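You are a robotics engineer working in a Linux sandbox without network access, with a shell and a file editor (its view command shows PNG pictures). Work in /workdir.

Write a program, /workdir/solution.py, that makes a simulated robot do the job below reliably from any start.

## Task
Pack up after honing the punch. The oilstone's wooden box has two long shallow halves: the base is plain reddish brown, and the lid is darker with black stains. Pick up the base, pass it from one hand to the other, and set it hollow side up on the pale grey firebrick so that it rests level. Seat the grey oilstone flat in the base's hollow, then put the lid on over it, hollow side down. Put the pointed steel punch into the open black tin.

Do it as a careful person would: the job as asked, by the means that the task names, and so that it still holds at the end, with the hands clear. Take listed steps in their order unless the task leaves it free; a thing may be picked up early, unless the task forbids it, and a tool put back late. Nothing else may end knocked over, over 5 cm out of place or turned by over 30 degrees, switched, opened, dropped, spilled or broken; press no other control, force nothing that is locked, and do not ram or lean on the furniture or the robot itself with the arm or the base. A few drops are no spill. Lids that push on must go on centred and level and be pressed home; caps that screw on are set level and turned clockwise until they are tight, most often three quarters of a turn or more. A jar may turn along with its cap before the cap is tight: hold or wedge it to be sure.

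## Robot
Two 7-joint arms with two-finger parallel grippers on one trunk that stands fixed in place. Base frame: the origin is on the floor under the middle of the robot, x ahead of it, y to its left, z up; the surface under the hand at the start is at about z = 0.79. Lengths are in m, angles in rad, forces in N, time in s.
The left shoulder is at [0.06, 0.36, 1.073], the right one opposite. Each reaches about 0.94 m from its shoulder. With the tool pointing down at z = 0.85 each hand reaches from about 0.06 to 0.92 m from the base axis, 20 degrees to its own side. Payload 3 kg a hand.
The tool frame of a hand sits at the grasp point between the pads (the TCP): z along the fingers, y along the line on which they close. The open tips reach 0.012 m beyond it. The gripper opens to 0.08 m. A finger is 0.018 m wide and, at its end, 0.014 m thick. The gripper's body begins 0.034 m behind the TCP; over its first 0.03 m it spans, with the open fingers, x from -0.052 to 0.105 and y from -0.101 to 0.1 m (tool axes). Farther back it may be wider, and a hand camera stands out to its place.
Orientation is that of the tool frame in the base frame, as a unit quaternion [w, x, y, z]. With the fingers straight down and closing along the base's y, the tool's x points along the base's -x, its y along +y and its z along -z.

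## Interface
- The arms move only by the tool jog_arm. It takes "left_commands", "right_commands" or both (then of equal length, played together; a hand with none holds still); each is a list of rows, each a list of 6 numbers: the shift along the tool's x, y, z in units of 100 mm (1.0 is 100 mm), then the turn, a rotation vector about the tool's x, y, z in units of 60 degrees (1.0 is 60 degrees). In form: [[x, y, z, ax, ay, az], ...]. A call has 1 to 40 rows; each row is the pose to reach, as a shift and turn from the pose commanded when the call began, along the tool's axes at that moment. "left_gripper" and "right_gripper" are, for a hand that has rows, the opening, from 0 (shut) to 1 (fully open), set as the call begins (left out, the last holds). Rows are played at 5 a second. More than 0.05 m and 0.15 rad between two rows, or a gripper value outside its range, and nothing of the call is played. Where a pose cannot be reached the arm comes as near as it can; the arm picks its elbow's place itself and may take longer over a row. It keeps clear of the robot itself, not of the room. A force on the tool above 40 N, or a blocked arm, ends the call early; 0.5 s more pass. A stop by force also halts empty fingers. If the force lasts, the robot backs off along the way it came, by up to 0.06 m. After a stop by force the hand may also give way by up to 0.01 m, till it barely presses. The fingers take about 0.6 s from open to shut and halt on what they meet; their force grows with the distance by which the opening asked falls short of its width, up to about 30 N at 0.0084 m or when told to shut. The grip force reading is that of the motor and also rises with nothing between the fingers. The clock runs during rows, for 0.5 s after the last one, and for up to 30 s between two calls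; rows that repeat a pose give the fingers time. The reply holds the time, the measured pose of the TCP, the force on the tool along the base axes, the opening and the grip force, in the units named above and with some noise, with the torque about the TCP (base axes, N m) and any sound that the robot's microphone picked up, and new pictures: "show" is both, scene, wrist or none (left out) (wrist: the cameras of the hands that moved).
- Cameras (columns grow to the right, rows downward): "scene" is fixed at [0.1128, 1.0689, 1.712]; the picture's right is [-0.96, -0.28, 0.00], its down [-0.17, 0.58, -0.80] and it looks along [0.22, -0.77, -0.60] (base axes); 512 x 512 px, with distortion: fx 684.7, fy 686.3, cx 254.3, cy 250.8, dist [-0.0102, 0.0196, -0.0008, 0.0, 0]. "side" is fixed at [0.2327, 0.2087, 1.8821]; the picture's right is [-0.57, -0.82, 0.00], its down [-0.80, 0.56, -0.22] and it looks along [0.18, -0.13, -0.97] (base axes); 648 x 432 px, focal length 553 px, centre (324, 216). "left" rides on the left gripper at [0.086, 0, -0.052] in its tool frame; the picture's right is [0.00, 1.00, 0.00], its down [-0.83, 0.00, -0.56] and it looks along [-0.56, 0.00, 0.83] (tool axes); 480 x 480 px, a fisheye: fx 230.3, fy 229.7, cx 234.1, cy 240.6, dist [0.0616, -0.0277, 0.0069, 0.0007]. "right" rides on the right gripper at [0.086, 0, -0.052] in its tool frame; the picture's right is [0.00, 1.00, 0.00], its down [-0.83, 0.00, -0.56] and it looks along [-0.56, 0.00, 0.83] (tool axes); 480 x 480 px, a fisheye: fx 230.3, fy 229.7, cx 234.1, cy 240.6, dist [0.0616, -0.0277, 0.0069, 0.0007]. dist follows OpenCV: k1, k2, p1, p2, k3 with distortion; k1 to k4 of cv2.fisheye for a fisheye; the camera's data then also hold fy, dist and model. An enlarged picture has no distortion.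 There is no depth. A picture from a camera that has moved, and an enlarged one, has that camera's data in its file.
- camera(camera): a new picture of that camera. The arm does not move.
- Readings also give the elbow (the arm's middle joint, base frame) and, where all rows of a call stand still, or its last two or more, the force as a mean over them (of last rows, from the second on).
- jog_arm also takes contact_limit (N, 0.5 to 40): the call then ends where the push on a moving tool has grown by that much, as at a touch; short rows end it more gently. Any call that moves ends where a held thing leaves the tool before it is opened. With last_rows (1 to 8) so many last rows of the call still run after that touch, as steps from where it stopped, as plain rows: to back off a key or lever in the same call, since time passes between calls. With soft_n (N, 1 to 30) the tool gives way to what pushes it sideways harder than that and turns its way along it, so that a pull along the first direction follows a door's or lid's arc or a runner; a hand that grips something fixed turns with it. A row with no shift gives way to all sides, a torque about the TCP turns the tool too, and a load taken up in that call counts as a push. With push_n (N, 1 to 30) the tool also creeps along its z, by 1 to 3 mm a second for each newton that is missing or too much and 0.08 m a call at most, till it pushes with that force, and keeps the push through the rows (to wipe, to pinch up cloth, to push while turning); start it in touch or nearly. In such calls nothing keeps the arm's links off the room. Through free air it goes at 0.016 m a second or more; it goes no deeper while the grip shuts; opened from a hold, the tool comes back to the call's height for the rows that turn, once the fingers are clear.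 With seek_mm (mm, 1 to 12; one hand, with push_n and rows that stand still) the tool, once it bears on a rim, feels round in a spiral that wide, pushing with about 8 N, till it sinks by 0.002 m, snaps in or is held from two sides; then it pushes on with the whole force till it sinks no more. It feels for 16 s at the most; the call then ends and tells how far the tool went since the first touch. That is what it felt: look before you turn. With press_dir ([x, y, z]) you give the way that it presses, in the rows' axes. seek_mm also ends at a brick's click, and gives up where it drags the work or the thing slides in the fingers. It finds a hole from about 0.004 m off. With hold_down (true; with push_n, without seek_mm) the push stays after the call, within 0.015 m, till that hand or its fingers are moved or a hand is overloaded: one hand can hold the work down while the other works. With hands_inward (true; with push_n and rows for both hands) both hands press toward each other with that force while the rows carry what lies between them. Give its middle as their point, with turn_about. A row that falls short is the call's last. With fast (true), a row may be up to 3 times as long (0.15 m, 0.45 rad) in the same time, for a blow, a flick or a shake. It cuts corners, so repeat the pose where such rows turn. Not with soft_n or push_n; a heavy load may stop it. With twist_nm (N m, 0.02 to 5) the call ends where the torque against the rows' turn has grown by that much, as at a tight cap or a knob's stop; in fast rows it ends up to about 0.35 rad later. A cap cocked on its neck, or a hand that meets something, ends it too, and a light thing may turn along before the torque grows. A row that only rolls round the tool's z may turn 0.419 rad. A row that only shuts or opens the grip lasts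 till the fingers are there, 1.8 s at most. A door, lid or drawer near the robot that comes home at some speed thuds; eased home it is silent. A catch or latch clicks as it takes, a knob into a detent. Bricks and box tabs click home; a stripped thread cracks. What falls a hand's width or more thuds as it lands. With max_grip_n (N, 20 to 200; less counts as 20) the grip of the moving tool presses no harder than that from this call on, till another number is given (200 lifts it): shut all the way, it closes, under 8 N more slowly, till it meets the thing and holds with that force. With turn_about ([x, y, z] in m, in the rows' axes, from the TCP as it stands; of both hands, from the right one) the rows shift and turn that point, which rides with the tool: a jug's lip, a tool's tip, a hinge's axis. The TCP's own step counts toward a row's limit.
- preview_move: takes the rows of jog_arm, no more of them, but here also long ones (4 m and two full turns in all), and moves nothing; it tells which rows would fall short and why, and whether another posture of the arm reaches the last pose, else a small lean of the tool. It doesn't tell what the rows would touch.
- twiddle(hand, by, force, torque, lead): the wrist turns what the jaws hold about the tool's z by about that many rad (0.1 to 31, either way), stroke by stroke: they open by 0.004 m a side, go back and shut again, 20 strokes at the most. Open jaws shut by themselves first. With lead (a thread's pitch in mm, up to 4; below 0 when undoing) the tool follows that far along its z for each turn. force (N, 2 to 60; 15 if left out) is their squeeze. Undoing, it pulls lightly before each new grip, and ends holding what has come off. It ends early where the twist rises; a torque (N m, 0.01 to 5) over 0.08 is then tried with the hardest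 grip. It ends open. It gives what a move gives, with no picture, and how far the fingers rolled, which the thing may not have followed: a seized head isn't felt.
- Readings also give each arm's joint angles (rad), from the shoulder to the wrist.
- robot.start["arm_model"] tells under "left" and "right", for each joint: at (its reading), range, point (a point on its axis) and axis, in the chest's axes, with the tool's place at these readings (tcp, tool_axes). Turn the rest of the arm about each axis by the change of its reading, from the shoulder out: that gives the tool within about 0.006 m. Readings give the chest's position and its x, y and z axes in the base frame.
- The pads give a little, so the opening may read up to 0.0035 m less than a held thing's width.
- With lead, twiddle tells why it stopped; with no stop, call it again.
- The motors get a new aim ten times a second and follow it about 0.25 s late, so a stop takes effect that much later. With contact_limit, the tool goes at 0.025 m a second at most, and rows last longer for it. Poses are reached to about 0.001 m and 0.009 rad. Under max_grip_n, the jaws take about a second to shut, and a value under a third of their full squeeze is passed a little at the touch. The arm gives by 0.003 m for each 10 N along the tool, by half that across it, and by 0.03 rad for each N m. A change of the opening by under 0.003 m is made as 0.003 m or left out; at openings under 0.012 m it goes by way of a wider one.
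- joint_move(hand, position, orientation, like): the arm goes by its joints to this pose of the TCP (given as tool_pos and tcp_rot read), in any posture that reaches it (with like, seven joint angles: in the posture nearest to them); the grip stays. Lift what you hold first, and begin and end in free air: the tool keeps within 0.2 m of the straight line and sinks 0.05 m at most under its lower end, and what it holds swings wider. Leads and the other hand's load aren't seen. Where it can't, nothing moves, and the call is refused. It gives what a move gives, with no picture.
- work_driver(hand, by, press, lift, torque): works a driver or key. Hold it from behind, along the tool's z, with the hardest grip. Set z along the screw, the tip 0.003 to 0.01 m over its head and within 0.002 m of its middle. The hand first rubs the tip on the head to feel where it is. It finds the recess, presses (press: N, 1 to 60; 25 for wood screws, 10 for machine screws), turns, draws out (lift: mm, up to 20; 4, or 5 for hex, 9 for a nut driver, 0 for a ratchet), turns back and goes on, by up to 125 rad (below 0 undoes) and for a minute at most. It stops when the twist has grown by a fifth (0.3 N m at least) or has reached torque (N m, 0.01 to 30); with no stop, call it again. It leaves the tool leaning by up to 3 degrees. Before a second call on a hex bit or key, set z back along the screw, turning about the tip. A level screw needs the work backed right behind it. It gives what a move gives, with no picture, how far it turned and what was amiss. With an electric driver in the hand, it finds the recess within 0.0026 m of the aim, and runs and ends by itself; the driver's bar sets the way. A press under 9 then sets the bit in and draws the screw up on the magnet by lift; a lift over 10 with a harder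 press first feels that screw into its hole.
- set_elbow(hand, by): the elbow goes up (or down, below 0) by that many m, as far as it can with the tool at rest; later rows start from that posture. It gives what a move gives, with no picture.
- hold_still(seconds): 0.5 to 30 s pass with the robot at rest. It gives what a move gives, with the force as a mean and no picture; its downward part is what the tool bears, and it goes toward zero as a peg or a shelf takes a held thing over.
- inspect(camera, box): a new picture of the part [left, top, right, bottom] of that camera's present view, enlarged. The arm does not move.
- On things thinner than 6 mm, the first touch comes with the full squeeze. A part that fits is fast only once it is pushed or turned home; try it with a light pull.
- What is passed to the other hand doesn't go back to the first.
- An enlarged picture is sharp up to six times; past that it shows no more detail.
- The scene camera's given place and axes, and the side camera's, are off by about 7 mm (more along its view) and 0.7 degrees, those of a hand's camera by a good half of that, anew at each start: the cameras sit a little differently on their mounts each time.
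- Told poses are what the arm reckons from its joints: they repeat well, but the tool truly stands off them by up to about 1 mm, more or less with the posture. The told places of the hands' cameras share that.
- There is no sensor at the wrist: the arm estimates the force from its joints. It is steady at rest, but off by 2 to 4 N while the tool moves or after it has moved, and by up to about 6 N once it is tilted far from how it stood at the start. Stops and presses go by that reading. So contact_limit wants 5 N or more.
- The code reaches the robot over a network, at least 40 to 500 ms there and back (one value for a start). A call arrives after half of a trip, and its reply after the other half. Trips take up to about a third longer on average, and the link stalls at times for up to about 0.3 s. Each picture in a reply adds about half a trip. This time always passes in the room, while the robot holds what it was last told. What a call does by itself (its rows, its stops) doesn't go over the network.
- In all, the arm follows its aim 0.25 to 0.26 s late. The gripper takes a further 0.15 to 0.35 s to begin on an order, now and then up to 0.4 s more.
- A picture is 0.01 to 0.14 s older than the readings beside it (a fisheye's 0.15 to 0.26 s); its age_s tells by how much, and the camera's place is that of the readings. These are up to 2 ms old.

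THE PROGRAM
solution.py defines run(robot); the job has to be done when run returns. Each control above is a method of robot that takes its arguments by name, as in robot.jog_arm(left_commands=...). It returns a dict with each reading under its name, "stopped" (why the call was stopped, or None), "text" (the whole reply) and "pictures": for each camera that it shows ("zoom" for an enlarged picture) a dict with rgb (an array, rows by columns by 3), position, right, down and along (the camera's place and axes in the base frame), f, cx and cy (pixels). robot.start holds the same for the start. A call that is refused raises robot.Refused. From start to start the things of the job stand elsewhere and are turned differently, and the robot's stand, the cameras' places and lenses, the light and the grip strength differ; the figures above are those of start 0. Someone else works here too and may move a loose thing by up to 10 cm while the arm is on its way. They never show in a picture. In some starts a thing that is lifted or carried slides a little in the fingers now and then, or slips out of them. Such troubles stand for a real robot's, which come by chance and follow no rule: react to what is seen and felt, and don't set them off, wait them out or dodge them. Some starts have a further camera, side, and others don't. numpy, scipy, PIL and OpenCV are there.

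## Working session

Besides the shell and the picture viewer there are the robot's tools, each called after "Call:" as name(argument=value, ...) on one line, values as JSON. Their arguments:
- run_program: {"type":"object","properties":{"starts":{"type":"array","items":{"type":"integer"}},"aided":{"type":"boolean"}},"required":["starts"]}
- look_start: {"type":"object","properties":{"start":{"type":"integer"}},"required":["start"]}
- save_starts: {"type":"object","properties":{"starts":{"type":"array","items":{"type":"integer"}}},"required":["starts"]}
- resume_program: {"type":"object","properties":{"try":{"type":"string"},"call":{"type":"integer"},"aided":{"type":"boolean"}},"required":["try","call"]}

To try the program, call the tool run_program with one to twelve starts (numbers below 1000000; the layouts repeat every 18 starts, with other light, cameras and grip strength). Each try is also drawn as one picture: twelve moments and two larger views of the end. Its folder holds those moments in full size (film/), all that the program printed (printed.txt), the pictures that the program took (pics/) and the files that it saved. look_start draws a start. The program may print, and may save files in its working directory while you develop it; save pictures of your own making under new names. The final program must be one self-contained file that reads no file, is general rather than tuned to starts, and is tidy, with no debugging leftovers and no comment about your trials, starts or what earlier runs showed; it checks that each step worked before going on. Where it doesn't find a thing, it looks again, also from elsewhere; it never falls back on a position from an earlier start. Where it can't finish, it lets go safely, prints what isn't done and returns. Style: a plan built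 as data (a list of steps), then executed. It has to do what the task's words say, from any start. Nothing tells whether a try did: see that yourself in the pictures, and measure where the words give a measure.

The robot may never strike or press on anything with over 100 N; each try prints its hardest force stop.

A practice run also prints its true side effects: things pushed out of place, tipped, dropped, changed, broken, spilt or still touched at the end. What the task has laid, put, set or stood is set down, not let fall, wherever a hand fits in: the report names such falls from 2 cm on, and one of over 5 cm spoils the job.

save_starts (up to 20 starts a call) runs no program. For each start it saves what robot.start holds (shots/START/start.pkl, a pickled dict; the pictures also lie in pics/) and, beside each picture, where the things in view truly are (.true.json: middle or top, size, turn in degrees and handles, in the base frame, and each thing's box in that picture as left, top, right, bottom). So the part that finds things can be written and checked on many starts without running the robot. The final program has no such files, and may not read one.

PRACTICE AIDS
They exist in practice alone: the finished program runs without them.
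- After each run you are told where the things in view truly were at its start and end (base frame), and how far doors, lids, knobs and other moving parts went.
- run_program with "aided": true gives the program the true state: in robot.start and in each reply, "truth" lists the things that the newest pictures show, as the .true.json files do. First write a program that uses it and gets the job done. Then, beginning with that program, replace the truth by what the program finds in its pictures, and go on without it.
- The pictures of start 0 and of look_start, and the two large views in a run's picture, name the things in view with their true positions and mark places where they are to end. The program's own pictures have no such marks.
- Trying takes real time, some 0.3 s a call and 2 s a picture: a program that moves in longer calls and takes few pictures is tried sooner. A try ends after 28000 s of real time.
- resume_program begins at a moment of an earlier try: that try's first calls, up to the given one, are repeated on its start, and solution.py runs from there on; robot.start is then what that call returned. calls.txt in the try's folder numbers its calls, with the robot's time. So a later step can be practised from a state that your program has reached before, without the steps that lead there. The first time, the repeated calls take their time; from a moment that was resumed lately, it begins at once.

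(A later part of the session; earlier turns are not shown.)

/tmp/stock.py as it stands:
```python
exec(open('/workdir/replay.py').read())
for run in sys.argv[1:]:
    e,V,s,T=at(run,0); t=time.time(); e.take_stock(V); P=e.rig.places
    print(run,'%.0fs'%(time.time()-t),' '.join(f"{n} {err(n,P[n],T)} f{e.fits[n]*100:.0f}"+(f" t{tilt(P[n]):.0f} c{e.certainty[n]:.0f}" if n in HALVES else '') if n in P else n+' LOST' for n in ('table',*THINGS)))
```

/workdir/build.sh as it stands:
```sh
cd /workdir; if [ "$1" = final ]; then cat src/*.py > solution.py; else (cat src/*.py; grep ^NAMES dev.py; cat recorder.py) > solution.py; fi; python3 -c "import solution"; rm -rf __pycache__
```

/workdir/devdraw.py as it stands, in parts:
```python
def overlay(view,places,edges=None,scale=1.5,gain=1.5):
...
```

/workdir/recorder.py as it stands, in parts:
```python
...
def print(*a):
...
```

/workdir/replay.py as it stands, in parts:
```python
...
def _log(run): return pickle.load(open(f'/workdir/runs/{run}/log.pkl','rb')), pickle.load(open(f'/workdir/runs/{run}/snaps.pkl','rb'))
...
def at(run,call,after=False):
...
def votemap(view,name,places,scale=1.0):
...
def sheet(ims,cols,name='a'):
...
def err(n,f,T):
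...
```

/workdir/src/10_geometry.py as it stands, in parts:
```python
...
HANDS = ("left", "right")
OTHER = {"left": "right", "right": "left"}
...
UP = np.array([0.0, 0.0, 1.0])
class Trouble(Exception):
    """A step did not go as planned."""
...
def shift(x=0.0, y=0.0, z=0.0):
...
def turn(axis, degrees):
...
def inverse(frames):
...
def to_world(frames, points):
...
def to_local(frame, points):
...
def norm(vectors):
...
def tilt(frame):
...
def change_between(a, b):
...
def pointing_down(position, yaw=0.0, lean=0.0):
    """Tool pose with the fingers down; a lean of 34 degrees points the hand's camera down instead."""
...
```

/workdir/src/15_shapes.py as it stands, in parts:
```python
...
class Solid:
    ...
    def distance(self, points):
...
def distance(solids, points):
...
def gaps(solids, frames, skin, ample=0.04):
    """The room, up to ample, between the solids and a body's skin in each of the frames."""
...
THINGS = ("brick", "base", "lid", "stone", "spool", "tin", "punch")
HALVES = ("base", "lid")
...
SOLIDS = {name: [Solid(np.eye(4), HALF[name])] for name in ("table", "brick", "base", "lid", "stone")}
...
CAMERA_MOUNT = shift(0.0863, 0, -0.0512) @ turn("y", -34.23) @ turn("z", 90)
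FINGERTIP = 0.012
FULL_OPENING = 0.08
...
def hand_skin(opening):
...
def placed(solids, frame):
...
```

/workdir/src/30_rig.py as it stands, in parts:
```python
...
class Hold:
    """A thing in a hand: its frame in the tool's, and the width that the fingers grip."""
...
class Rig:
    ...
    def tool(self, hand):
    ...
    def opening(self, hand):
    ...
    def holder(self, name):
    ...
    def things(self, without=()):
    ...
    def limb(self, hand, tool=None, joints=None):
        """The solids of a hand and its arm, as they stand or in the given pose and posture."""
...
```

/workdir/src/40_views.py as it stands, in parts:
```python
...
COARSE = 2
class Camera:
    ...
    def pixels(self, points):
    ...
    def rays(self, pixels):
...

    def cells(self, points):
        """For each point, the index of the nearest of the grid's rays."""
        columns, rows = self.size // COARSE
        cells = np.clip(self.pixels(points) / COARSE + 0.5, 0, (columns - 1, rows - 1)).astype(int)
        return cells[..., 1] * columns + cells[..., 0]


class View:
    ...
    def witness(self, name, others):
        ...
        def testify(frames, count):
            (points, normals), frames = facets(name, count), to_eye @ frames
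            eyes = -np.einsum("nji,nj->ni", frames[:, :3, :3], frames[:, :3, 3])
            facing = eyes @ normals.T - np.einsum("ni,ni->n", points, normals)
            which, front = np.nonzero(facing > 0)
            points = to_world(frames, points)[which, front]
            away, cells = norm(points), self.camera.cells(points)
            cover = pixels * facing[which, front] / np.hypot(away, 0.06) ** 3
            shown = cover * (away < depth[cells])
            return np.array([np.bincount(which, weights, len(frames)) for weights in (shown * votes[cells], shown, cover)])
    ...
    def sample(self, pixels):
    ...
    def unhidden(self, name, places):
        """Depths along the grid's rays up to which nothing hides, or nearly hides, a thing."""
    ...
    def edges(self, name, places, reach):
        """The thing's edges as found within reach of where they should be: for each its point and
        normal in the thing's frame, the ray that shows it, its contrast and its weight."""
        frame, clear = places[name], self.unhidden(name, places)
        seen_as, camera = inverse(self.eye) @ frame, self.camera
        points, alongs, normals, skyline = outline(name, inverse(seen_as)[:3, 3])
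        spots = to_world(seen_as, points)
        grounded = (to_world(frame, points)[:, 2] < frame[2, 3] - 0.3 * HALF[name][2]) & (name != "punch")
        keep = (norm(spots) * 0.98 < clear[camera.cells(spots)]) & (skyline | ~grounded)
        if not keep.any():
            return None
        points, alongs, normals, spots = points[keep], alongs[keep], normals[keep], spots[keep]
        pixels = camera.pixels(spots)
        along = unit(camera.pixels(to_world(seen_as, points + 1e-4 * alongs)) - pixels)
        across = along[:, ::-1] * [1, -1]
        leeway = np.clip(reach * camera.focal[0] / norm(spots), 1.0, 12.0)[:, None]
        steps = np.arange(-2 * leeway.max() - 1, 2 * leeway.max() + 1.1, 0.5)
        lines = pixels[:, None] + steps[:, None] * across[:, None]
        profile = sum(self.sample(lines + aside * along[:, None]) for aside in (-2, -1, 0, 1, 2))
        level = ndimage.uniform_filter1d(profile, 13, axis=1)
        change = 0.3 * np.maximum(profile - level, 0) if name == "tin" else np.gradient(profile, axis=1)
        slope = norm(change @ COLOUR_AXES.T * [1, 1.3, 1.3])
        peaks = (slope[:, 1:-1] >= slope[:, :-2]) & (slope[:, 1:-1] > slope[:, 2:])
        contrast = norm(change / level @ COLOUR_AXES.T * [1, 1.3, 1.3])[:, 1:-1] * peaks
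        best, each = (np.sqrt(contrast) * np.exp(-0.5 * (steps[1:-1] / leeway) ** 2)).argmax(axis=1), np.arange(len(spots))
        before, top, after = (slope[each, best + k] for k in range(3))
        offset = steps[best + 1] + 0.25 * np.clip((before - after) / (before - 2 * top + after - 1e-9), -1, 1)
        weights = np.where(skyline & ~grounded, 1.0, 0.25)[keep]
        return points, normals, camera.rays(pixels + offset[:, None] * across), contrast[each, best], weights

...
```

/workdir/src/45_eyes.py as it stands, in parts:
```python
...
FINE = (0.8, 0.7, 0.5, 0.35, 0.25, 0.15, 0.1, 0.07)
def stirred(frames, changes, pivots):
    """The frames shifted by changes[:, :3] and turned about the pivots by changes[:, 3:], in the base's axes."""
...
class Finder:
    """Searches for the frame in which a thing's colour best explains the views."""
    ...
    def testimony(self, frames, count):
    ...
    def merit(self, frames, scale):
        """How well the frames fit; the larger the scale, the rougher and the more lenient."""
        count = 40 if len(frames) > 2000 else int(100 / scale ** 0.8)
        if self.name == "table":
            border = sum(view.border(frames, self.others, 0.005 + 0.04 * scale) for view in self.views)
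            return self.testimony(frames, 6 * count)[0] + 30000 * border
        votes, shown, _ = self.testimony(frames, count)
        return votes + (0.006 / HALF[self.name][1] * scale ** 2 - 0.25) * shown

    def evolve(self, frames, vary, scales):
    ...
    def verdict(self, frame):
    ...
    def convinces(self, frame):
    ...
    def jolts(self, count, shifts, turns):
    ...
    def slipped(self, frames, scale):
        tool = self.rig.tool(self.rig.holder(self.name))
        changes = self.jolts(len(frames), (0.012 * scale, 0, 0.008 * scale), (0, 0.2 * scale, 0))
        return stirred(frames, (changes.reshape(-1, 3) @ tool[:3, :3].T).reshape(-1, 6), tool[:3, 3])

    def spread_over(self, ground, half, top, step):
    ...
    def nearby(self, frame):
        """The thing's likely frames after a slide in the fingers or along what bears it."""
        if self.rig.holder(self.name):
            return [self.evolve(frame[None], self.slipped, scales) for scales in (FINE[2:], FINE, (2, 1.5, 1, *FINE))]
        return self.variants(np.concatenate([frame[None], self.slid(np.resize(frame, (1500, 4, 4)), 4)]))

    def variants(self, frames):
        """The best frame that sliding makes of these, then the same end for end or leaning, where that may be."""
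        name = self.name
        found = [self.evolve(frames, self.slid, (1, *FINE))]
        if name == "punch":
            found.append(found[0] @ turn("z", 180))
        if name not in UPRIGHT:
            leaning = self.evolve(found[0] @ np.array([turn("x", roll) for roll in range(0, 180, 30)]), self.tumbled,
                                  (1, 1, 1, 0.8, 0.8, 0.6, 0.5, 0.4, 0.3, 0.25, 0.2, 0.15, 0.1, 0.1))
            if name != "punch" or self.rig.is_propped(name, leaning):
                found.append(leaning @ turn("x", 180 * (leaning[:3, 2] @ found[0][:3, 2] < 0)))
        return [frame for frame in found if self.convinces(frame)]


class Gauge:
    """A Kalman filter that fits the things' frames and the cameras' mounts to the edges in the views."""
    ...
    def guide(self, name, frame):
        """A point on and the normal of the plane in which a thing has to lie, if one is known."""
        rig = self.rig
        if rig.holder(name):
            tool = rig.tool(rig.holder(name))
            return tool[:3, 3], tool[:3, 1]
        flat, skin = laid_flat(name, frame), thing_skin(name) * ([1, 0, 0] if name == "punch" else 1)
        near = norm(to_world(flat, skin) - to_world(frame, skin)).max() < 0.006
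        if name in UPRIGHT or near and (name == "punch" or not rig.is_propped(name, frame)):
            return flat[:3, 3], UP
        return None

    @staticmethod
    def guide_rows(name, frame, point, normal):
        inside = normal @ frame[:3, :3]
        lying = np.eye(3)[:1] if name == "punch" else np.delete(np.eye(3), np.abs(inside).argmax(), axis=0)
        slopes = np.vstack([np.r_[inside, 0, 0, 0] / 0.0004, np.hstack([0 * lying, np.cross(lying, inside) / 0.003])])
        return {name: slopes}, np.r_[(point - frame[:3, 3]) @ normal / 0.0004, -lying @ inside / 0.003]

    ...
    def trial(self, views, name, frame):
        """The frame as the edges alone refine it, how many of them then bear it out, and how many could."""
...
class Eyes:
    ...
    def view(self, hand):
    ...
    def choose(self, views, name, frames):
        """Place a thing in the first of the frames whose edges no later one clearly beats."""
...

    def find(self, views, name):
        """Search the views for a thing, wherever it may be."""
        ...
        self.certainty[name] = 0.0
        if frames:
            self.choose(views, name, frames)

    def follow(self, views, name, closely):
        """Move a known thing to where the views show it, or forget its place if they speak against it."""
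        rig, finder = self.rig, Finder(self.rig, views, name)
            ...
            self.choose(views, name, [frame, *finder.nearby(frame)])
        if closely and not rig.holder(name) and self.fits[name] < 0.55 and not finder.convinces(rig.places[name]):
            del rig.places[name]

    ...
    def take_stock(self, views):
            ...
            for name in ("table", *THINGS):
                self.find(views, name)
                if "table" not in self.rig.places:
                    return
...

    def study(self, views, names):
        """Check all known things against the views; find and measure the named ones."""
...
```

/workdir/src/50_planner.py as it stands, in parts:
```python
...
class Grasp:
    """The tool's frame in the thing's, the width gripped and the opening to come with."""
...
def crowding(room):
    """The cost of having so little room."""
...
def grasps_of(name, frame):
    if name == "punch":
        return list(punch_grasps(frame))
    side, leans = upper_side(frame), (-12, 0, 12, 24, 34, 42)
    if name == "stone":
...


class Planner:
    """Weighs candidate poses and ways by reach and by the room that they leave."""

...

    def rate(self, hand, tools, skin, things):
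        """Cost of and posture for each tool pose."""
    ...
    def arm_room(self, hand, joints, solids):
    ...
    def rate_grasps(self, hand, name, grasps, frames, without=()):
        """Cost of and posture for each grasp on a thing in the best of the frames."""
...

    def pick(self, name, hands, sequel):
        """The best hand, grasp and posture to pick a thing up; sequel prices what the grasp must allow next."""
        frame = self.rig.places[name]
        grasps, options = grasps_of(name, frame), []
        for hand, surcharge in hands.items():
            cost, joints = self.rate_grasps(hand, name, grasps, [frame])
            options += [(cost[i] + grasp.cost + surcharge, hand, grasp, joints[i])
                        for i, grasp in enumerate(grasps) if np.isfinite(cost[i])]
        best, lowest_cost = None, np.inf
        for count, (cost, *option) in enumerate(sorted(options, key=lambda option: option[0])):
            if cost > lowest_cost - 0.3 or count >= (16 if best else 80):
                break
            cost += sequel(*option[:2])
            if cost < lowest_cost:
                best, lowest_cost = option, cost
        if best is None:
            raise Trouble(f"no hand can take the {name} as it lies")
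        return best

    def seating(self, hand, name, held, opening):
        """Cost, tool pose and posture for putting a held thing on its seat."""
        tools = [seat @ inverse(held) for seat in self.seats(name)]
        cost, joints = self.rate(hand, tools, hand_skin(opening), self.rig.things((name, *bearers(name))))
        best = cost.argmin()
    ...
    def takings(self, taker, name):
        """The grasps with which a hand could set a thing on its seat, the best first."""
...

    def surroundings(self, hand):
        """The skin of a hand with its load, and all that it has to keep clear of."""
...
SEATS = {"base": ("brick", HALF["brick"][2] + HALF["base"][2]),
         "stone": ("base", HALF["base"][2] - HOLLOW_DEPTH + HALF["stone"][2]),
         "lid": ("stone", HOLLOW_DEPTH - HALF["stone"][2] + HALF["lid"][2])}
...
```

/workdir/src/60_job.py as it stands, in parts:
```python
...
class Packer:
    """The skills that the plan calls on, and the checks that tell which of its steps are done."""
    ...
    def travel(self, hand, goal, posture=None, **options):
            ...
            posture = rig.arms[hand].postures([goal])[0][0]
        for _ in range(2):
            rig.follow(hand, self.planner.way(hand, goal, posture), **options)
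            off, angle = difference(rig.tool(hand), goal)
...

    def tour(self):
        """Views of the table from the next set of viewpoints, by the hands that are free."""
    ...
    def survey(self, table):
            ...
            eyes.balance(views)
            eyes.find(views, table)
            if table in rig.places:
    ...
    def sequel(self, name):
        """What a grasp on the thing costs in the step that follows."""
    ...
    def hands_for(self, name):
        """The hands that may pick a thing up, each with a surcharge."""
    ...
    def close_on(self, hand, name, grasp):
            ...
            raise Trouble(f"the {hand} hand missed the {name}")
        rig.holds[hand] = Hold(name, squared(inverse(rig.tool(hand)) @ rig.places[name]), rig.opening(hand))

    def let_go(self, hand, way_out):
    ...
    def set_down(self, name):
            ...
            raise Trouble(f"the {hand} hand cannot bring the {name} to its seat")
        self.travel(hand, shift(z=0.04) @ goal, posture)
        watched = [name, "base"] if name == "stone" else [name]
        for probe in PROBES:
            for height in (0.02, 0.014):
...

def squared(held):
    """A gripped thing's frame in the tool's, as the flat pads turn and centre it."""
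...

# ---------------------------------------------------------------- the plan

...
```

```bash
cd /workdir; sh rep.sh 009; grep -E "punch|##" runs/009_start9/notes.txt | tail -n +2 | cut -c1-170 | sed -n 1,24p
```

```text
== 009_start0 calls 139
   137 punch LOST f90
== 009_start1 calls 149
   61 stone* d1.2/0.1 e[-0.2 -0.3 -0.7] t5:0 f83
   64 stone* d0.9/0.1 e[-1.4 -0.4 -1.7] t0:5 f76
   67 stone* d0.7/0.5 e[-1.3 -0.6 -0.1] t1:5 f84
   72 stone* d0.8/0.4 e[-0.8 0.2 -0.5] t0:4 f97
   76 base d4.0/0.5 e[-6.6 -1.7 1.5] t0:0 f87
   76 # it does not look done.
   119 punch d4.6/1.6 e[0.1 8.6 0.3] y-180 f80
   122 punch d0.3/0.0 e[0.4 8.6 0.3] y-180 f84
   ... 11 lines
== 009_start2 calls 134
   116 punch* d12.3/18.1 e[ 2.2 14.7 -1.3] y-179 f76
   119 punch* d0.6/0.4 e[ 7.2 0.8 -14.7] y-179 f59
   132 punch LOST f59
== 009_start3 calls 73
   11 # no hand can take the base as it lies.
   73 ## Not done: pick up the base; pass the base to the other hand; set the base hollow side up on the firebrick; pick up the oilstone; seat the oilsto
== 009_start4 calls 145
   11 punch LOST f0
   24 base* d1.6/0.1 e[-0.6 -0. 1. ] t167:162 f48
   31 base* d4.4/0.8 e[6.6 4.1 2.9] t52:49 f70
   35 base* d0.6/0.3 e[6.9 4.8 3.2] t52:49 f74
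   41 base* d0.5/0.8 e[6.9 3.3 3.5] t52:49 f59
   45 base* d1.7/0.4 e[-7.8 3.9 0.5] t1:5 f70
   48 base* d0.7/0.6 e[-8. 4.9 0.5] t1:5 f68
   51 base* d1.8/0.0 e[-8.1 4.3 1. ] t0:2 f91
   ... 10 lines
== 009_start5 calls 142
   58 stone d0.4/0.1 e[-26.1 2.8 0.1] t0:0 f97
   140 punch LOST f81
== 009_start6 calls 172
   59 stone d0.6/0.1 e[-16.4 36.1 0.1] t0:0 f91
   61 stone d98.8/0.7 e[-13. -7.8 -0. ] t0:0 f94
   79 stone* d0.2/4.0 e[-0.1 -0.2 6.1] t4:0 f81
   127 punch* d31.1/15.4 e[11.8 -7.1 -4.2] y-11 f56
   131 # the left hand cannot bring the punch into the tin.
   140 punch d9.6/177.7 e[6.4 2.9 0.3] y-180 f59
   170 punch LOST f79
== 009_start9 calls 226
   146 punch NEW e[-130. 88.7 -43.7] y-141 f35
   146 # it does not look done.
   156 punch d0.3/0.1 e[-130.1 89. -43.7] y-141 f20
   156 # no hand can take the punch as it lies.
   166 punch d21.5/42.8 e[-133.1 84.2 -23. ] y-134 f21
   166 # no hand can take the punch as it lies.
   176 punch LOST f40
   184 punch NEW e[-132.9 84.9 -43.7] y-138 f23
   226 ## Not done: pick up the punch; put the punch into the tin.
   ... 17 lines
== 009_start13 calls 173
   23 STOP stopped in row 7 (left hand): the held thing left the tool; the commanded pose is now the
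   23 # the base slipped out of the fingers.
   61 base* d20.4/1.8 e[ 0.2 -1.2 -9.2] t2:8 f63
   66 base* d0.1/0.2 e[ 0.2 -1.1 -8.8] t0:6 f65
   69 base* d3.7/0.5 e[ 0.4 -1. -6.5] t1:3 f72
   106 STOP stopped in row 5 (right hand): the held thing left the tool; the commanded pose is now the
   106 # the lid slipped out of the fingers.
   171 punch LOST f84
112 PICK punch 9s left [-0.423  0.    -0.906  0.022 -0.     0.007] [ 0.2  0.7 -0.   1.8 -0.   1.1 -0.1]
115 see l 0.1s punch d0.4/0.0 e[-2.8  1.7  0.3] y0 f91
119 see l 0.2s punch d4.1/0.6 e[1.  0.1 0.3] y-0 f88
120 PICK punch 8s left [-0.423  0.    -0.906  0.022 -0.     0.007] [ 0.2  0.7 -0.   1.7 -0.   1.2 -0.1]
122 see l 0.1s punch d0.3/0.0 e[0.8 0.3 0.3] y-0 f92
124 see l 0.2s punch d0.1/0.0 e[0.7 0.5 0.3] y-0 f88
126 see l 0.4s punch d0.1/0.0 e[0.7 0.4 0.3] y-0 f82
130 see lr 0.8s punch* d0.7/0.3 e[ 1.1 -0.6  0.7] y-0 f80
133 see lr 1.3s tin d0.4/0.0 e[-0.4  0.6  0. ] f76; punch* d0.6/1.5 e[1.1 1.  1.4] y-0 f79
146 see lrlr 2.2s tin d4.2/0.0 e[ 0.7 -0.6  0.1] f76; punch NEW e[-130.    88.7  -43.7] y-141 f35
146 ## Trouble with 'put the punch into the tin': it does not look done.
156 see lrlr 7.7s brick d0.5/0.1 e[-0.7  0.2  0. ] f83; base d0.3/0.1 e[-0.5 -0.1  0.7] t0:0 f83; lid d0.6/0.5 e[-0.   0.2 -0.1] t0:0 f84; stone d0.0/0.0 e[-1.   0.1  0.1
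156 ## Trouble with 'pick up the punch': no hand can take the punch as it lies.
166 see lrlr 6.3s brick d0.6/0.0 e[-1.3  0.2 -0. ] f87; base d0.2/0.1 e[-0.6 -0.1  0.5] t0:0 f81; lid d1.0/0.2 e[-1.  -0.1 -0.2] t0:0 f83; stone d0.1/0.0 e[-1.2  0.   0.1
166 ## Trouble with 'pick up the punch': no hand can take the punch as it lies.
176 see lrlr 5.4s brick d0.3/0.0 e[-1.2  0.5 -0. ] f84; base d0.3/0.2 e[-0.5  0.2  0.7] t0:0 f92; lid d0.5/0.2 e[-1.2  0.3 -0.5] t0:0 f85; stone d0.1/0.0 e[-1.1  0.1  0.1
184 see lrlr 1.3s punch NEW e[-132.9   84.9  -43.7] y-138 f23
184 ## Trouble with 'pick up the punch': no hand can take the punch as it lies.
194 see lrlr 4.6s brick d0.3/0.0 e[-1.4  0.3 -0.1] f88; base d0.2/0.0 e[-0.6  0.2  0.5] t0:0 f85; lid d0.2/0.2 e[-1.3  0.1 -0.5] t0:0 f87; stone d0.1/0.0 e[-1.1  0.   0.1
194 ## Trouble with 'pick up the punch': no hand can take the punch as it lies.
204 see lrlr 5.8s brick d0.7/0.1 e[-0.8  0.5 -0. ] f88; base d0.4/0.2 e[-0.5  0.4  0.8] t0:0 f89; lid d0.5/0.2 e[-1.   0.4 -0.4] t1:0 f87; stone d0.1/0.0 e[-1.  -0.   0.1
204 ## Trouble with 'pick up the punch': no hand can take the punch as it lies.
214 see lrlr 4.1s brick d0.3/0.1 e[-0.8  0.2 -0. ] f85; base d0.2/0.2 e[-0.2  0.3  0.8] t1:0 f88; lid d0.3/0.3 e[-0.8  0.6 -0.3] t0:0 f81; stone d0.0/0.0 e[-1.1 -0.   0.2
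214 ## Trouble with 'pick up the punch': no hand can take the punch as it lies.
```

```bash
cd /workdir; cat > /tmp/a.py <<'EOF'
exec(open('/workdir/replay.py').read())
ims=[]
for run,c,n in (('009_start13',61,'base'),('009_start1',61,'stone'),('009_start4',31,'base'),('009_start2',116,'punch')):
    e,V,s,T=at(run,c,True)
    ims+=[overlay(v,{k:f for k,f in e.rig.places.items() if k==n},scale=.8) for v in V]
sheet(ims[0::2]+ims[1::2],4)
EOF
python3 /tmp/a.py
```

```text
(no output)
```

View /workdir/v/a.png

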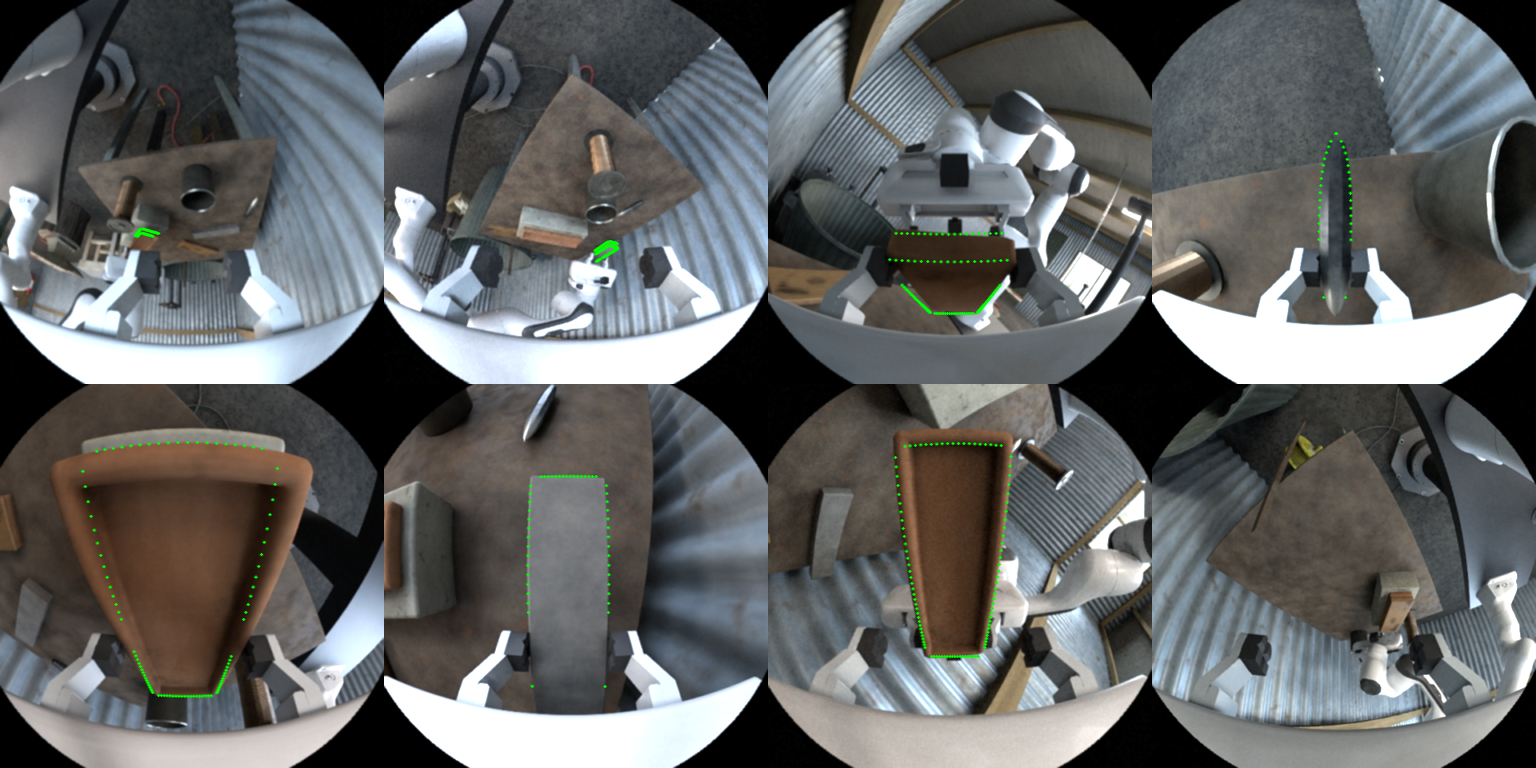

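```bash
cd /workdir; python3 - <<'EOF'
p='/workdir/src/40_views.py'; s=open(p).read()
s=s.replace('''        across = along[:, ::-1] * [1, -1]
''','''        across = along[:, ::-1] * [1, -1]
        across[np.einsum("ni,ni->n", across, camera.pixels(to_world(seen_as, points + 1e-4 * normals)) - pixels) < 0] *= -1
''')
s=s.replace('''[:, 1:-1] * peaks
''','''[:, 1:-1] * peaks
        if name in HALVES:
            votes = self.votes(name, {other: frame for other, frame in places.items() if other != name})
            inside, outside = (votes[camera.cells_at(lines[:, 1:-1] + side * across[:, None])] for side in (-2.5, 4))
            contrast *= np.where(skyline[keep, None], np.clip(1 + inside, 0.4, 1) * np.clip(1 - outside, 0.08, 1), 1)
''')
s=s.replace('''    def cells(self, points):
        """For each point, the index of the nearest of the grid's rays."""
        columns, rows = self.size // COARSE
        cells = np.clip(self.pixels(points) / COARSE + 0.5, 0, (columns - 1, rows - 1)).astype(int)
        return cells[..., 1] * columns + cells[..., 0]
''','''    def cells_at(self, pixels):
        """For each pixel, the index of the nearest of the grid's rays."""
        columns, rows = self.size // COARSE
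        cells = np.clip(pixels / COARSE + 0.5, 0, (columns - 1, rows - 1)).astype(int)
        return cells[..., 1] * columns + cells[..., 0]

    def cells(self, points):
        return self.cells_at(self.pixels(points))
''')
s=s.rstrip('\n')+'''

    def gleam(self, places):
        """How much brighter the punch is at the end that should be its ground point, and how many pixels show that."""
        seen_as = inverse(self.eye) @ places["punch"]
        spots = to_world(seen_as, np.outer((1, -1), np.linspace(0.022, 0.046, 9))[..., None] * [1, 0, 0])
        if (norm(spots) > self.unhidden("punch", places)[self.camera.cells(spots)]).any():
            return 0.0, 0.0
        point, butt = np.log(self.sample(self.camera.pixels(spots)).mean(axis=(1, 2)))
        return point - butt, self.camera.focal.prod() * 0.0015 / norm(seen_as[:3, 3]) ** 2


'''
open(p,'w').write(s)
EOF
cat > /tmp/h.py <<'EOF'
exec(open('/workdir/replay.py').read())
for k in (0,1,2,3,4,5,6,9,13):
    run=f'009_start{k}'; R=[]
    for s in _log(run)[1][:40 if k!=3 else 1]:
        n='punch'
        if n not in s['names'] or n not in s.get('after',{}): continue
        e,V,s,T=at(run,s['i'][-1],True); f=e.rig.places[n]
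        if n not in T or norm((f-T[n])[:3,3])>.01 or e.rig.holder(n): continue
        for v in V:
            u,c=v.gleam(e.rig.places)
            if c: R.append('%d(%d)'%(u*100*np.sign(f[:3,0]@T[n][:3,0]),c/100))
    print(k,*R)
EOF
cat > /tmp/a.py <<'EOF'
exec(open('/workdir/replay.py').read())
for a in sys.argv[1:]:
  run,*cs=a.split(',')
  for c in cs:
    e,V,s,T=at(run.replace(':','_start'),int(c)); t=time.time(); e.study(V,s['names']); P=e.rig.places
    print(run,c,'%.1fs'%(time.time()-t),' '.join(f"{n} {err(n,s['places'][n],T) if n in s['places'] else 'new'}>{err(n,P[n],T)} f{e.fits.get(n,0)*100:.0f}" if n in P else n+' LOST' for n in THINGS if n in s['names'] or n in e.fits))
EOF
cp /tmp/a.py restudy.py; cp /tmp/stock.py stock.py
python3 /tmp/h.py & python3 restudy.py 009:13,61,66 009:4,24,27,31,45 009:1,76 008:13,27,40,228,231,310,314 008:4,14,16 > /tmp/o; wait; cat /tmp/o
```

```text
0 48(3) 80(1) 64(4) 58(5) 46(31) 30(46) 29(68)
1 74(2) 14(1) 70(4) 28(2) 97(4) 12(2) 63(3) 3(2) 59(4) 67(35) 69(52) 77(34) 72(53) 80(78)
2 67(3) 29(1) 70(4) 58(5) 50(31) 47(46) 37(67)
3 97(2) 116(4) 80(2) 57(2)
4 111(5) 120(2) 124(5) 159(35) 179(54) 173(80)
5 63(1) 74(3) 71(3) 62(2) 79(2) 121(35) 91(53) 14(78)
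6 114(2) 80(1) 103(4) 120(5) 132(33) 141(49) 141(70) 15(3) 36(1) 54(6) 83(32) 89(48) 109(69)
9 28(41) 24(61) 34(40) 21(63) 14(94)
13 44(2) 54(3) 91(2) 38(4) 85(2) 57(4) 85(3) 89(1) 99(41) 112(63) 105(96)
009:13 61 1.3s base 11/8>10/7 f56
009:13 66 1.2s base 9/6>8/6 f62
009:4 24 1.6s base 1/5>1/5 f47
009:4 27 1.2s base 4/3>4/3 f55
009:4 31 1.4s base 4/3>8/3 f65
009:4 45 1.2s base 9/4>12/4 f60
009:1 76 1.1s base 3/1>2/0 f87 stone 2/0>1/0 f91
008:13 27 1.0s base 13/0>1/0 f80
008:13 40 0.4s base 1/0>1/0 f92
008:13 228 0.2s lid 1/0>1/0 f92
008:13 231 0.6s lid 100/0>2/0 f93
008:13 310 0.3s lid 1/0>1/0 f95
008:13 314 1.1s lid 1/0>1/0 f79
008:4 14 0.6s base 10/18>10/18 f74
008:4 16 0.4s base 10/18>1/0 f90
```

```bash
cd /workdir; cat > /tmp/a.py <<'EOF'
exec(open('/workdir/replay.py').read())
ims=[]
for run,c,n,k in (('009_start13',61,'base',1),('009_start4',24,'base',0)):
    e,V,s,T=at(run,c); F=Finder(e.rig,V,n); f=e.rig.places[n]; tool=e.rig.tool(e.rig.holder(n))
    print('open',e.rig.opening(e.rig.holder(n)),'truth in tool',to_local(tool,T[n][:3,3]), tilt(T[n]))
    C=[f]+F.nearby(f)
    for x in C:
        y,su,so=e.gauge.trial(V,n,x); v=F.verdict(x); print('%s>%s s%.0f/%.0f c%.0f/%.0f'%(err(n,x,T),err(n,y,T),su,so,v[0]/100,v[1]/100),change_between(tool,x)[:3],(inverse(tool)@x)[:3,0])
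    ims+=[overlay(V[k],{n:x},scale=.7) for x in C[:3]]+[votemap(V[k],n,e.rig.places,.7)]
sheet(ims,4)
EOF
python3 /tmp/a.py; sed -n 2,9p runs/009_start4/notes.txt | cut -c1-150
```

```text
open 0.0653 truth in tool [-0.014  0.     0.018] 8.000000000000071
11/8>10/8 s30/76 c166/253 [-0.015  0.     0.007] [-1.    -0.001  0.004]
11/7>11/7 s60/109 c259/275 [-0.012  0.     0.029] [-1.    -0.001  0.016]
20/4>18/5 s69/135 c271/277 [-0.011  0.     0.038] [-0.998 -0.001 -0.063]
24/2>22/2 s51/122 c272/278 [-0.009  0.     0.041] [-0.994 -0.001 -0.105]
open 0.0657 truth in tool [-0.086 -0.     0.029] 162.00000000000003
1/5>1/5 s61/134 c66/84 [-0.086 -0.     0.03 ] [ 0.979  0.    -0.204]
2/5>3/5 s46/139 c66/78 [-0.087  0.     0.031] [ 0.975  0.    -0.221]
15/5>14/5 s59/152 c68/75 [-0.097 -0.     0.038] [ 0.978  0.    -0.207]
2/5>4/5 s46/140 c66/78 [-0.086 -0.     0.031] [ 0.972  0.    -0.236]
 11 PICK base 1s left [-0.208 -0.102  0.973  0.09   0.    -0.011] [ 0.3  0.3  0.   2.5  0.6  0.6 -3.2]
 14 see l 0.1s base d3.5/0.7 e[-0.1 -1.1 -1.2] t161:162 f98
 18 see l 0.2s base d0.7/0.2 e[ 0.2 -1.3 -0.6] t161:162 f98
 19 feel False [0.3 0.2 0.5] [-0.6, 1.0, 0.5]
 20 see l 0.1s base d0.6/0.1 e[ 0.3 -1.1 -0.1] t161:162 f95
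 24 see lr 0.8s base* d1.6/0.1 e[-0.6 -0.   1. ] t167:162 f48
 24 MEET 2s [ 0.81  0.3   0.5  -0.09 -0.79  0.61  0.58 -0.16  1.  ] [ 0.     0.    -1.     0.     0.     0.007]
 28 see lr 0.9s base* d1.0/0.4 e[3.1 2.6 0.9] t52:49 f56
```

View /workdir/v/a.png

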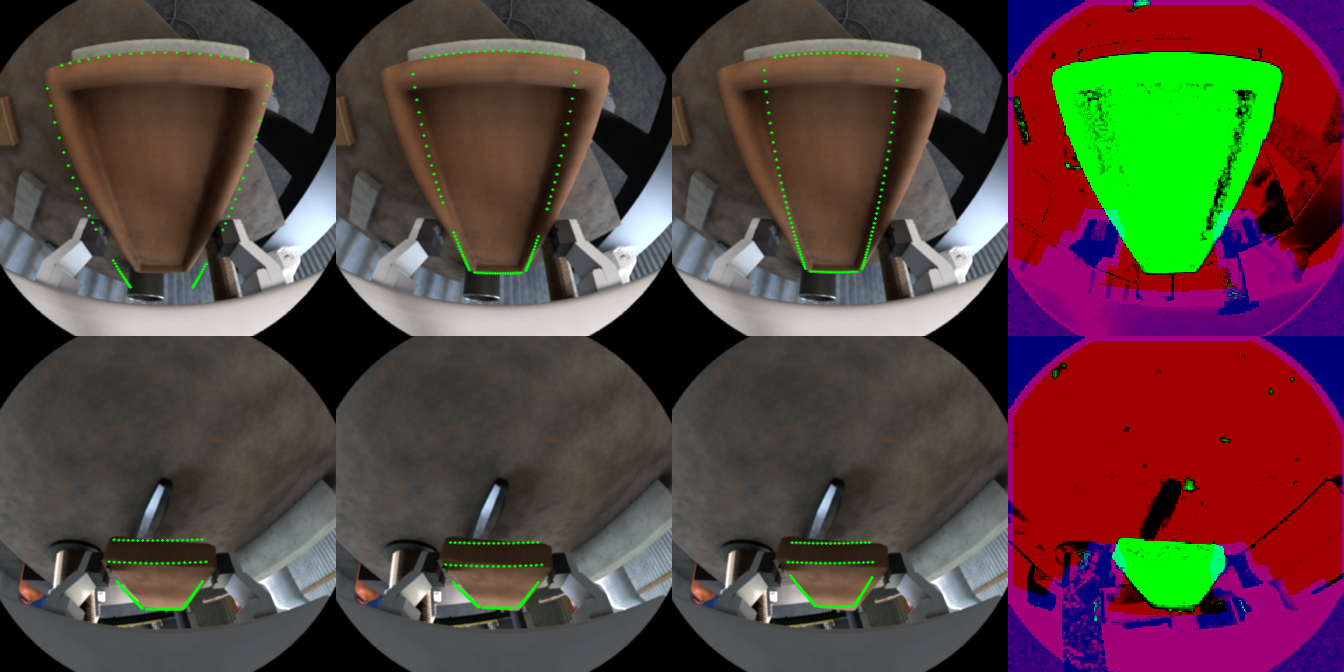

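```bash
cd /workdir; python3 - <<'EOF'
p='/workdir/src/40_views.py'; s=open(p).read()
s=s.replace("np.hypot(away, 0.06)","np.hypot(away, 0.015)")
open(p,'w').write(s)
p='/workdir/src/45_eyes.py'; s=open(p).read()
s=s.replace('''        changes = self.jolts(len(frames), (0.012 * scale, 0, 0.008 * scale), (0, 0.2 * scale, 0))
        return stirred(frames, (changes.reshape(-1, 3) @ tool[:3, :3].T).reshape(-1, 6), tool[:3, 3])
''','''        changes = self.jolts(len(frames), (0.012 * scale, 0, 0.008 * scale), (0.02 * scale, 0.2 * scale, 0))
        moved = stirred(frames, (changes.reshape(-1, 3) @ tool[:3, :3].T).reshape(-1, 6), tool[:3, 3])
        spots = np.array([[0, 0, 0], [0, 0, -0.03], CAMERA_MOUNT[:3, 3]])
        pads, palm, camera = distance(SOLIDS[self.name], to_world(inverse(moved) @ tool, spots)).T
        return np.where(((pads < FINGERTIP) & (palm > 0) & (camera > 0.02))[:, None, None], moved, frames)
''')
s=s.replace('''        votes, shown, _ = self.testimony(frames, count)
''','''        votes, shown, _ = self.testimony(frames, 3 * count if self.rig.holder(self.name) else count)
''')
s=s.replace("for scales in (FINE[2:], FINE, (2, 1.5, 1, *FINE))]","for scales in (FINE[2:-1], (2, 1.5, 1, *FINE[:-1]))]")
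s=s.replace('''        """The best frame that sliding makes of these, then the same end for end or leaning, where that may be."""''','''        """The best frame that sliding makes of these, and the best leaning one, if the thing may lean."""''')
s=s.replace('''        if name == "punch":
            found.append(found[0] @ turn("z", 180))
''','''        if name == "punch" and sum(view.gleam(self.others | {name: found[0]}) for view in self.views) < 0:
            found = [self.evolve(found @ turn("z", 180), self.slid, FINE[2:])]
''')
s=s.replace('''        """A point on and the normal of the plane in which a thing has to lie, if one is known."""''','''        """The plane in which a thing has to lie, if one is known: a point, the normal and the play in angle."""''')
s=s.replace("            return tool[:3, 3], tool[:3, 1]\n","            return tool[:3, 3], tool[:3, 1], 0.025\n").replace("            return flat[:3, 3], UP\n","            return flat[:3, 3], UP, 0.003\n")
s=s.replace("def guide_rows(name, frame, point, normal):","def guide_rows(name, frame, point, normal, play):").replace("np.cross(lying, inside) / 0.003]","np.cross(lying, inside) / play]").replace("-lying @ inside / 0.003]","-lying @ inside / play]")
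s=s.replace('''        if frames:
            self.choose(views, name, frames)
''','''        if frames:
            self.choose(views, name, frames)
            if self.fits[name] < least_fit:
                del self.rig.places[name]
''').replace("def find(self, views, name):","def find(self, views, name, least_fit=0.45):")
s=s.replace('''        for _ in range(2):
            self.gauge = Gauge(self.rig)''','''        for least_fit in (0.0, 0.4):
            self.gauge = Gauge(self.rig)''').replace('''                self.find(views, name)
                if "table"''','''                self.find(views, name, least_fit)
                if "table"''')
s=s.replace('''        if closely and not rig.holder(name) and self.fits[name] < 0.55 and not finder.convinces(rig.places[name]):
''','''        if closely and not rig.holder(name) and self.fits[name] < (0.3 if finder.convinces(rig.places[name]) else 0.55):
''')
open(p,'w').write(s)
p='/workdir/src/40_views.py'; s=open(p).read()
s=s.replace('''that should be its ground point, and how many pixels show that."""''','''that should be its ground point; near views count more."""''')
s=s.replace('''            return 0.0, 0.0
        point, butt''','''            return 0.0
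        point, butt''').replace("return point - butt, self.camera.focal.prod() * 0.0015 / norm(seen_as[:3, 3]) ** 2","return (point - butt) / norm(seen_as[:3, 3])")
open(p,'w').write(s)

p='/workdir/src/50_planner.py'; s=open(p).read()
s=s.replace('''    def surroundings(self, hand):''','''    def lookout(self, hand, frame):
        """Cost, pose and posture in which a free hand sees a thing in the other one from the side."""
        rig, tools, prices = self.rig, [], []
        busy = rig.limb(OTHER[hand])
        screens = rig.things(("brick", "punch", *SEATS)) + busy
        for yaw, lean, away in itertools.product(range(0, 360, 15), (-42, -30, -15), (0.28, 0.33, 0.38, 0.44)):
            camera = pointing_down((0, 0, 0), yaw, lean) @ CAMERA_MOUNT
            sight = frame[:3, 3] - np.linspace(0.06, away, 12)[:, None] * camera[:3, 2]
            tools.append(pointing_down(sight[-1] - camera[:3, 3], yaw, lean))
            prices.append(10 * away + 3 * (camera[:3, 2] @ frame[:3, 0]) ** 4 + 3 * (distance(screens, sight).min() < 0))
        cost, joints = self.rate(hand, tools, hand_skin(FULL_OPENING)[::3], rig.things())
        room = np.minimum(gaps(busy, np.array(tools), hand_skin(FULL_OPENING)[::3], 0.1), self.arm_room(hand, joints, busy))
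        cost += prices + crowding(room - 0.06)
        return cost.min(), tools[cost.argmin()], joints[cost.argmin()]

    def surroundings(self, hand):''')
open(p,'w').write(s)

p='/workdir/src/60_job.py'; s=open(p).read()
s=s.replace("eyes.find(views, table)","eyes.find(views, table, 0.0)")
a=s.index('def squared(held)'); b=s.index('# ---------------------------------------------------------------- the plan')
s=s[:a]+s[b:]
s=s.replace('''        rig.holds[hand] = Hold(name, squared(inverse(rig.tool(hand)) @ rig.places[name]), rig.opening(hand))
''','''        held = inverse(rig.tool(hand)) @ rig.places[name]
        rig.holds[hand] = Hold(name, shift(y=-held[1, 3]) @ held, rig.opening(hand))
''')
s=s.replace('''    def tour(self):''','''    def stand_by(self, hand, name):
        """Bring a free hand to where it sees what the other one holds, if it can get there."""
        cost, goal, posture = self.planner.lookout(hand, self.rig.places[name])
        if np.isfinite(cost):
            with contextlib.suppress(NoWay):
                self.travel(hand, goal, posture, **{f"{hand}_gripper": 1.0})

    def tour(self):''')
s=s.replace('''        self.travel(hand, shift(z=0.04) @ goal, posture)
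''','''        self.travel(hand, shift(z=0.04) @ goal, posture)
        self.stand_by(OTHER[hand], name)
''')
open(p,'w').write(s)
EOF
python3 restudy.py 009:13,61,66 009:4,24,27,31,45 009:1,61,76 > /tmp/o2 & python3 restudy.py 009:2,116 009:6,79,127 008:13,27,40,44,310,222 > /tmp/o; wait; cat /tmp/o2 /tmp/o
cat > /tmp/a.py <<'EOF'
exec(open('/workdir/replay.py').read())
for k in (0,1,2,4,5,6,9,13):
    run=f'009_start{k}'
    for s in _log(run)[1]:
        if s['names']==['stone','base']: break
    e,V,s,T=at(run,s['i'][-1]); P=Planner(e.rig); t=time.time(); h=OTHER[e.rig.holder('stone')]; f=e.rig.places['stone']
    c,g,j=P.lookout(h,f); cam=g@CAMERA_MOUNT
    print(k,'%.1fs cost %.1f'%(time.time()-t,c),g[:3,3],'dist %.2f along %.2f elev %.2f'%(norm((cam-f)[:3,3]),cam[:3,2]@f[:3,0],-cam[2,2]))
e,V,s,T=at('009_start3',11,True); P=Planner(e.rig)
for n in ('base','spool','brick','tin'): print(n,(e.rig.places[n]-T[n])[:3,3]*1e3,tilt(e.rig.places[n]),e.rig.places[n][2,:3])
G=grasps_of('base',e.rig.places['base'])
for h in HANDS:
    c,j=P.rate_grasps(h,'base',G,[e.rig.places['base']]); print(h,np.isfinite(c).sum(),len(P.takings(OTHER[h],'base')))
EOF
python3 /tmp/a.py
```

```text
009:13 61 1.4s base 11/8>0/0 f91
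009:13 66 1.2s base 9/6>1/0 f90
009:4 24 1.1s base 1/5>5/4 f59
009:4 27 1.0s base 4/3>3/3 f54
009:4 31 1.0s base 4/3>9/2 f68
009:4 45 1.1s base 9/4>2/3 f80
009:1 61 0.8s stone 1/5>1/5 f85
009:1 76 0.8s base 3/1>2/0 f87 stone 2/0>1/0 f91
009:2 116 1.8s punch 3/y179>19/y180 f79
009:6 79 1.9s base 0/0>0/0 f0 stone 6/0>6/4 f82
009:6 127 0.8s punch 20/y15>5/y3 f77
008:13 27 0.9s base 13/0>1/0 f84
008:13 40 1.0s base 1/0>1/0 f83
008:13 44 0.2s base 14/17>14/17 f0
008:13 310 0.2s lid 1/0>1/0 f97
008:13 222 0.2s base 0/0>0/0 f100 stone 1/0>1/0 f92
0 0.4s cost 3.7 [0.56  0.118 1.051] dist 0.33 along -0.40 elev 0.43
1 0.4s cost 3.4 [0.517 0.206 1.008] dist 0.33 along -0.01 elev 0.24
2 0.4s cost 4.1 [0.636 0.062 1.13 ] dist 0.38 along -0.56 elev 0.65
4 0.4s cost 3.3 [0.495 0.084 1.009] dist 0.33 along -0.05 elev 0.24
5 0.4s cost 3.4 [0.572 0.341 1.007] dist 0.33 along 0.26 elev 0.24
6 0.4s cost 3.6 [0.66  0.161 1.007] dist 0.33 along -0.53 elev 0.24
9 0.4s cost 3.4 [0.431 0.355 1.008] dist 0.33 along -0.12 elev 0.24
13 0.3s cost 3.7 [0.647 0.058 1.049] dist 0.33 along -0.60 elev 0.43
base [-1.06   2.196  0.87 ] 174.5119843921542 [ 0.003 -0.096 -0.995]
spool [0.096 1.907 0.08 ] 0.00048392022824338317 [-0.  0.  1.]
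brick [-1.35   1.857  0.231] 0.016712379995441753 [ 0. -0.  1.]
tin [-0.634  1.415  0.076] 0.0026079098456526294 [0. 0. 1.]
left 0 66
right 0 66
```

```bash
cd /workdir; python3 - <<'EOF'
p='/workdir/src/50_planner.py'; s=open(p).read()
s=s.replace('''class Planner:''','''def skewed(grasps, count):
    """Variations of the grasps that sit a little askew, for tight places."""
    random, reach = np.random.default_rng(0), max(abs(grasp.frame[0, 3]) for grasp in grasps)
    for grasp in random.choice(grasps, count):
        along, across, lean, yaw = random.uniform(-1, 1, 4) * (0.007, 0.003, 8, 9)
        frame = shift(along) @ grasp.frame @ turn("y", lean) @ turn("z", yaw) @ shift(y=across)
        if abs(frame[0, 3]) <= reach + 0.002:
            yield Grasp(frame, grasp.width, grasp.opening, grasp.cost + 0.5 + abs(yaw) / 5)


class Planner:''')
a=s.index('    def pick(self'); b=s.index('    def seating(')
s=s[:a]+'''    def pick(self, name, hands, sequel):
        """The best hand, grasp and posture to pick a thing up; sequel prices what the grasp must allow next."""
        frame = self.rig.places[name]
        plain, best, lowest_cost = grasps_of(name, frame), None, np.inf
        for grasps in (plain, list(skewed(plain, 4 * len(plain)))):
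            options = []
            for hand, surcharge in hands.items():
                cost, joints = self.rate_grasps(hand, name, grasps, [frame])
                options += [(cost[i] + grasp.cost + surcharge, cost[i] > 4, hand, grasp, joints[i])
                            for i, grasp in enumerate(grasps) if np.isfinite(cost[i])]
            for count, (cost, *option) in enumerate(sorted(options, key=lambda option: option[0])):
                if cost > lowest_cost - 0.3 or count >= (12 if best else 60):
                    break
                cost += sequel(*option[1:3])
                if cost < lowest_cost:
                    (tight, *best), lowest_cost = option, cost
            if best and not tight:
                break
        if best is None:
            raise Trouble(f"no hand can take the {name} as it lies")
        return best

'''+s[b:]
open(p,'w').write(s)
EOF
cat >> replay.py <<'EOF'
def packer(e,takers={}):
    p=Packer(e.rig.robot); p.rig=e.rig; p.eyes=e; p.planner=Planner(e.rig); p.takers=dict(takers); return p
EOF
cat > /tmp/a.py <<'EOF'
exec(open('/workdir/replay.py').read())
for k in (3,9,4,0):
    e,V,s,T=at(f'009_start{k}',11,True); p=packer(e); t=time.time(); n='base'
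    h,g,j=p.planner.pick(n,p.hands_for(n),p.sequel(n)); tool=e.rig.places[n]@g.frame
    print(k,'%.0fs'%(time.time()-t),h,g.frame[:3,1:].T.ravel(),'cost %.1f'%g.cost,{m:round(gaps(placed(SOLIDS[m],e.rig.places[m]),tool[None],hand_skin(.08))[0]*1e3,1) for m in ('spool','tin','brick','base','table')})
EOF
python3 /tmp/a.py; sh build.sh
```

```text
Traceback (most recent call last):
  File "/tmp/a.py", line 4, in <module>
    h,g,j=p.planner.pick(n,p.hands_for(n),p.sequel(n)); tool=e.rig.places[n]@g.frame
          ~~~~~~~~~~~~~~^^^^^^^^^^^^^^^^^^^^^^^^^^^^^^
  File "<string>", line 1207, in pick
Trouble: no hand can take the base as it lies
```

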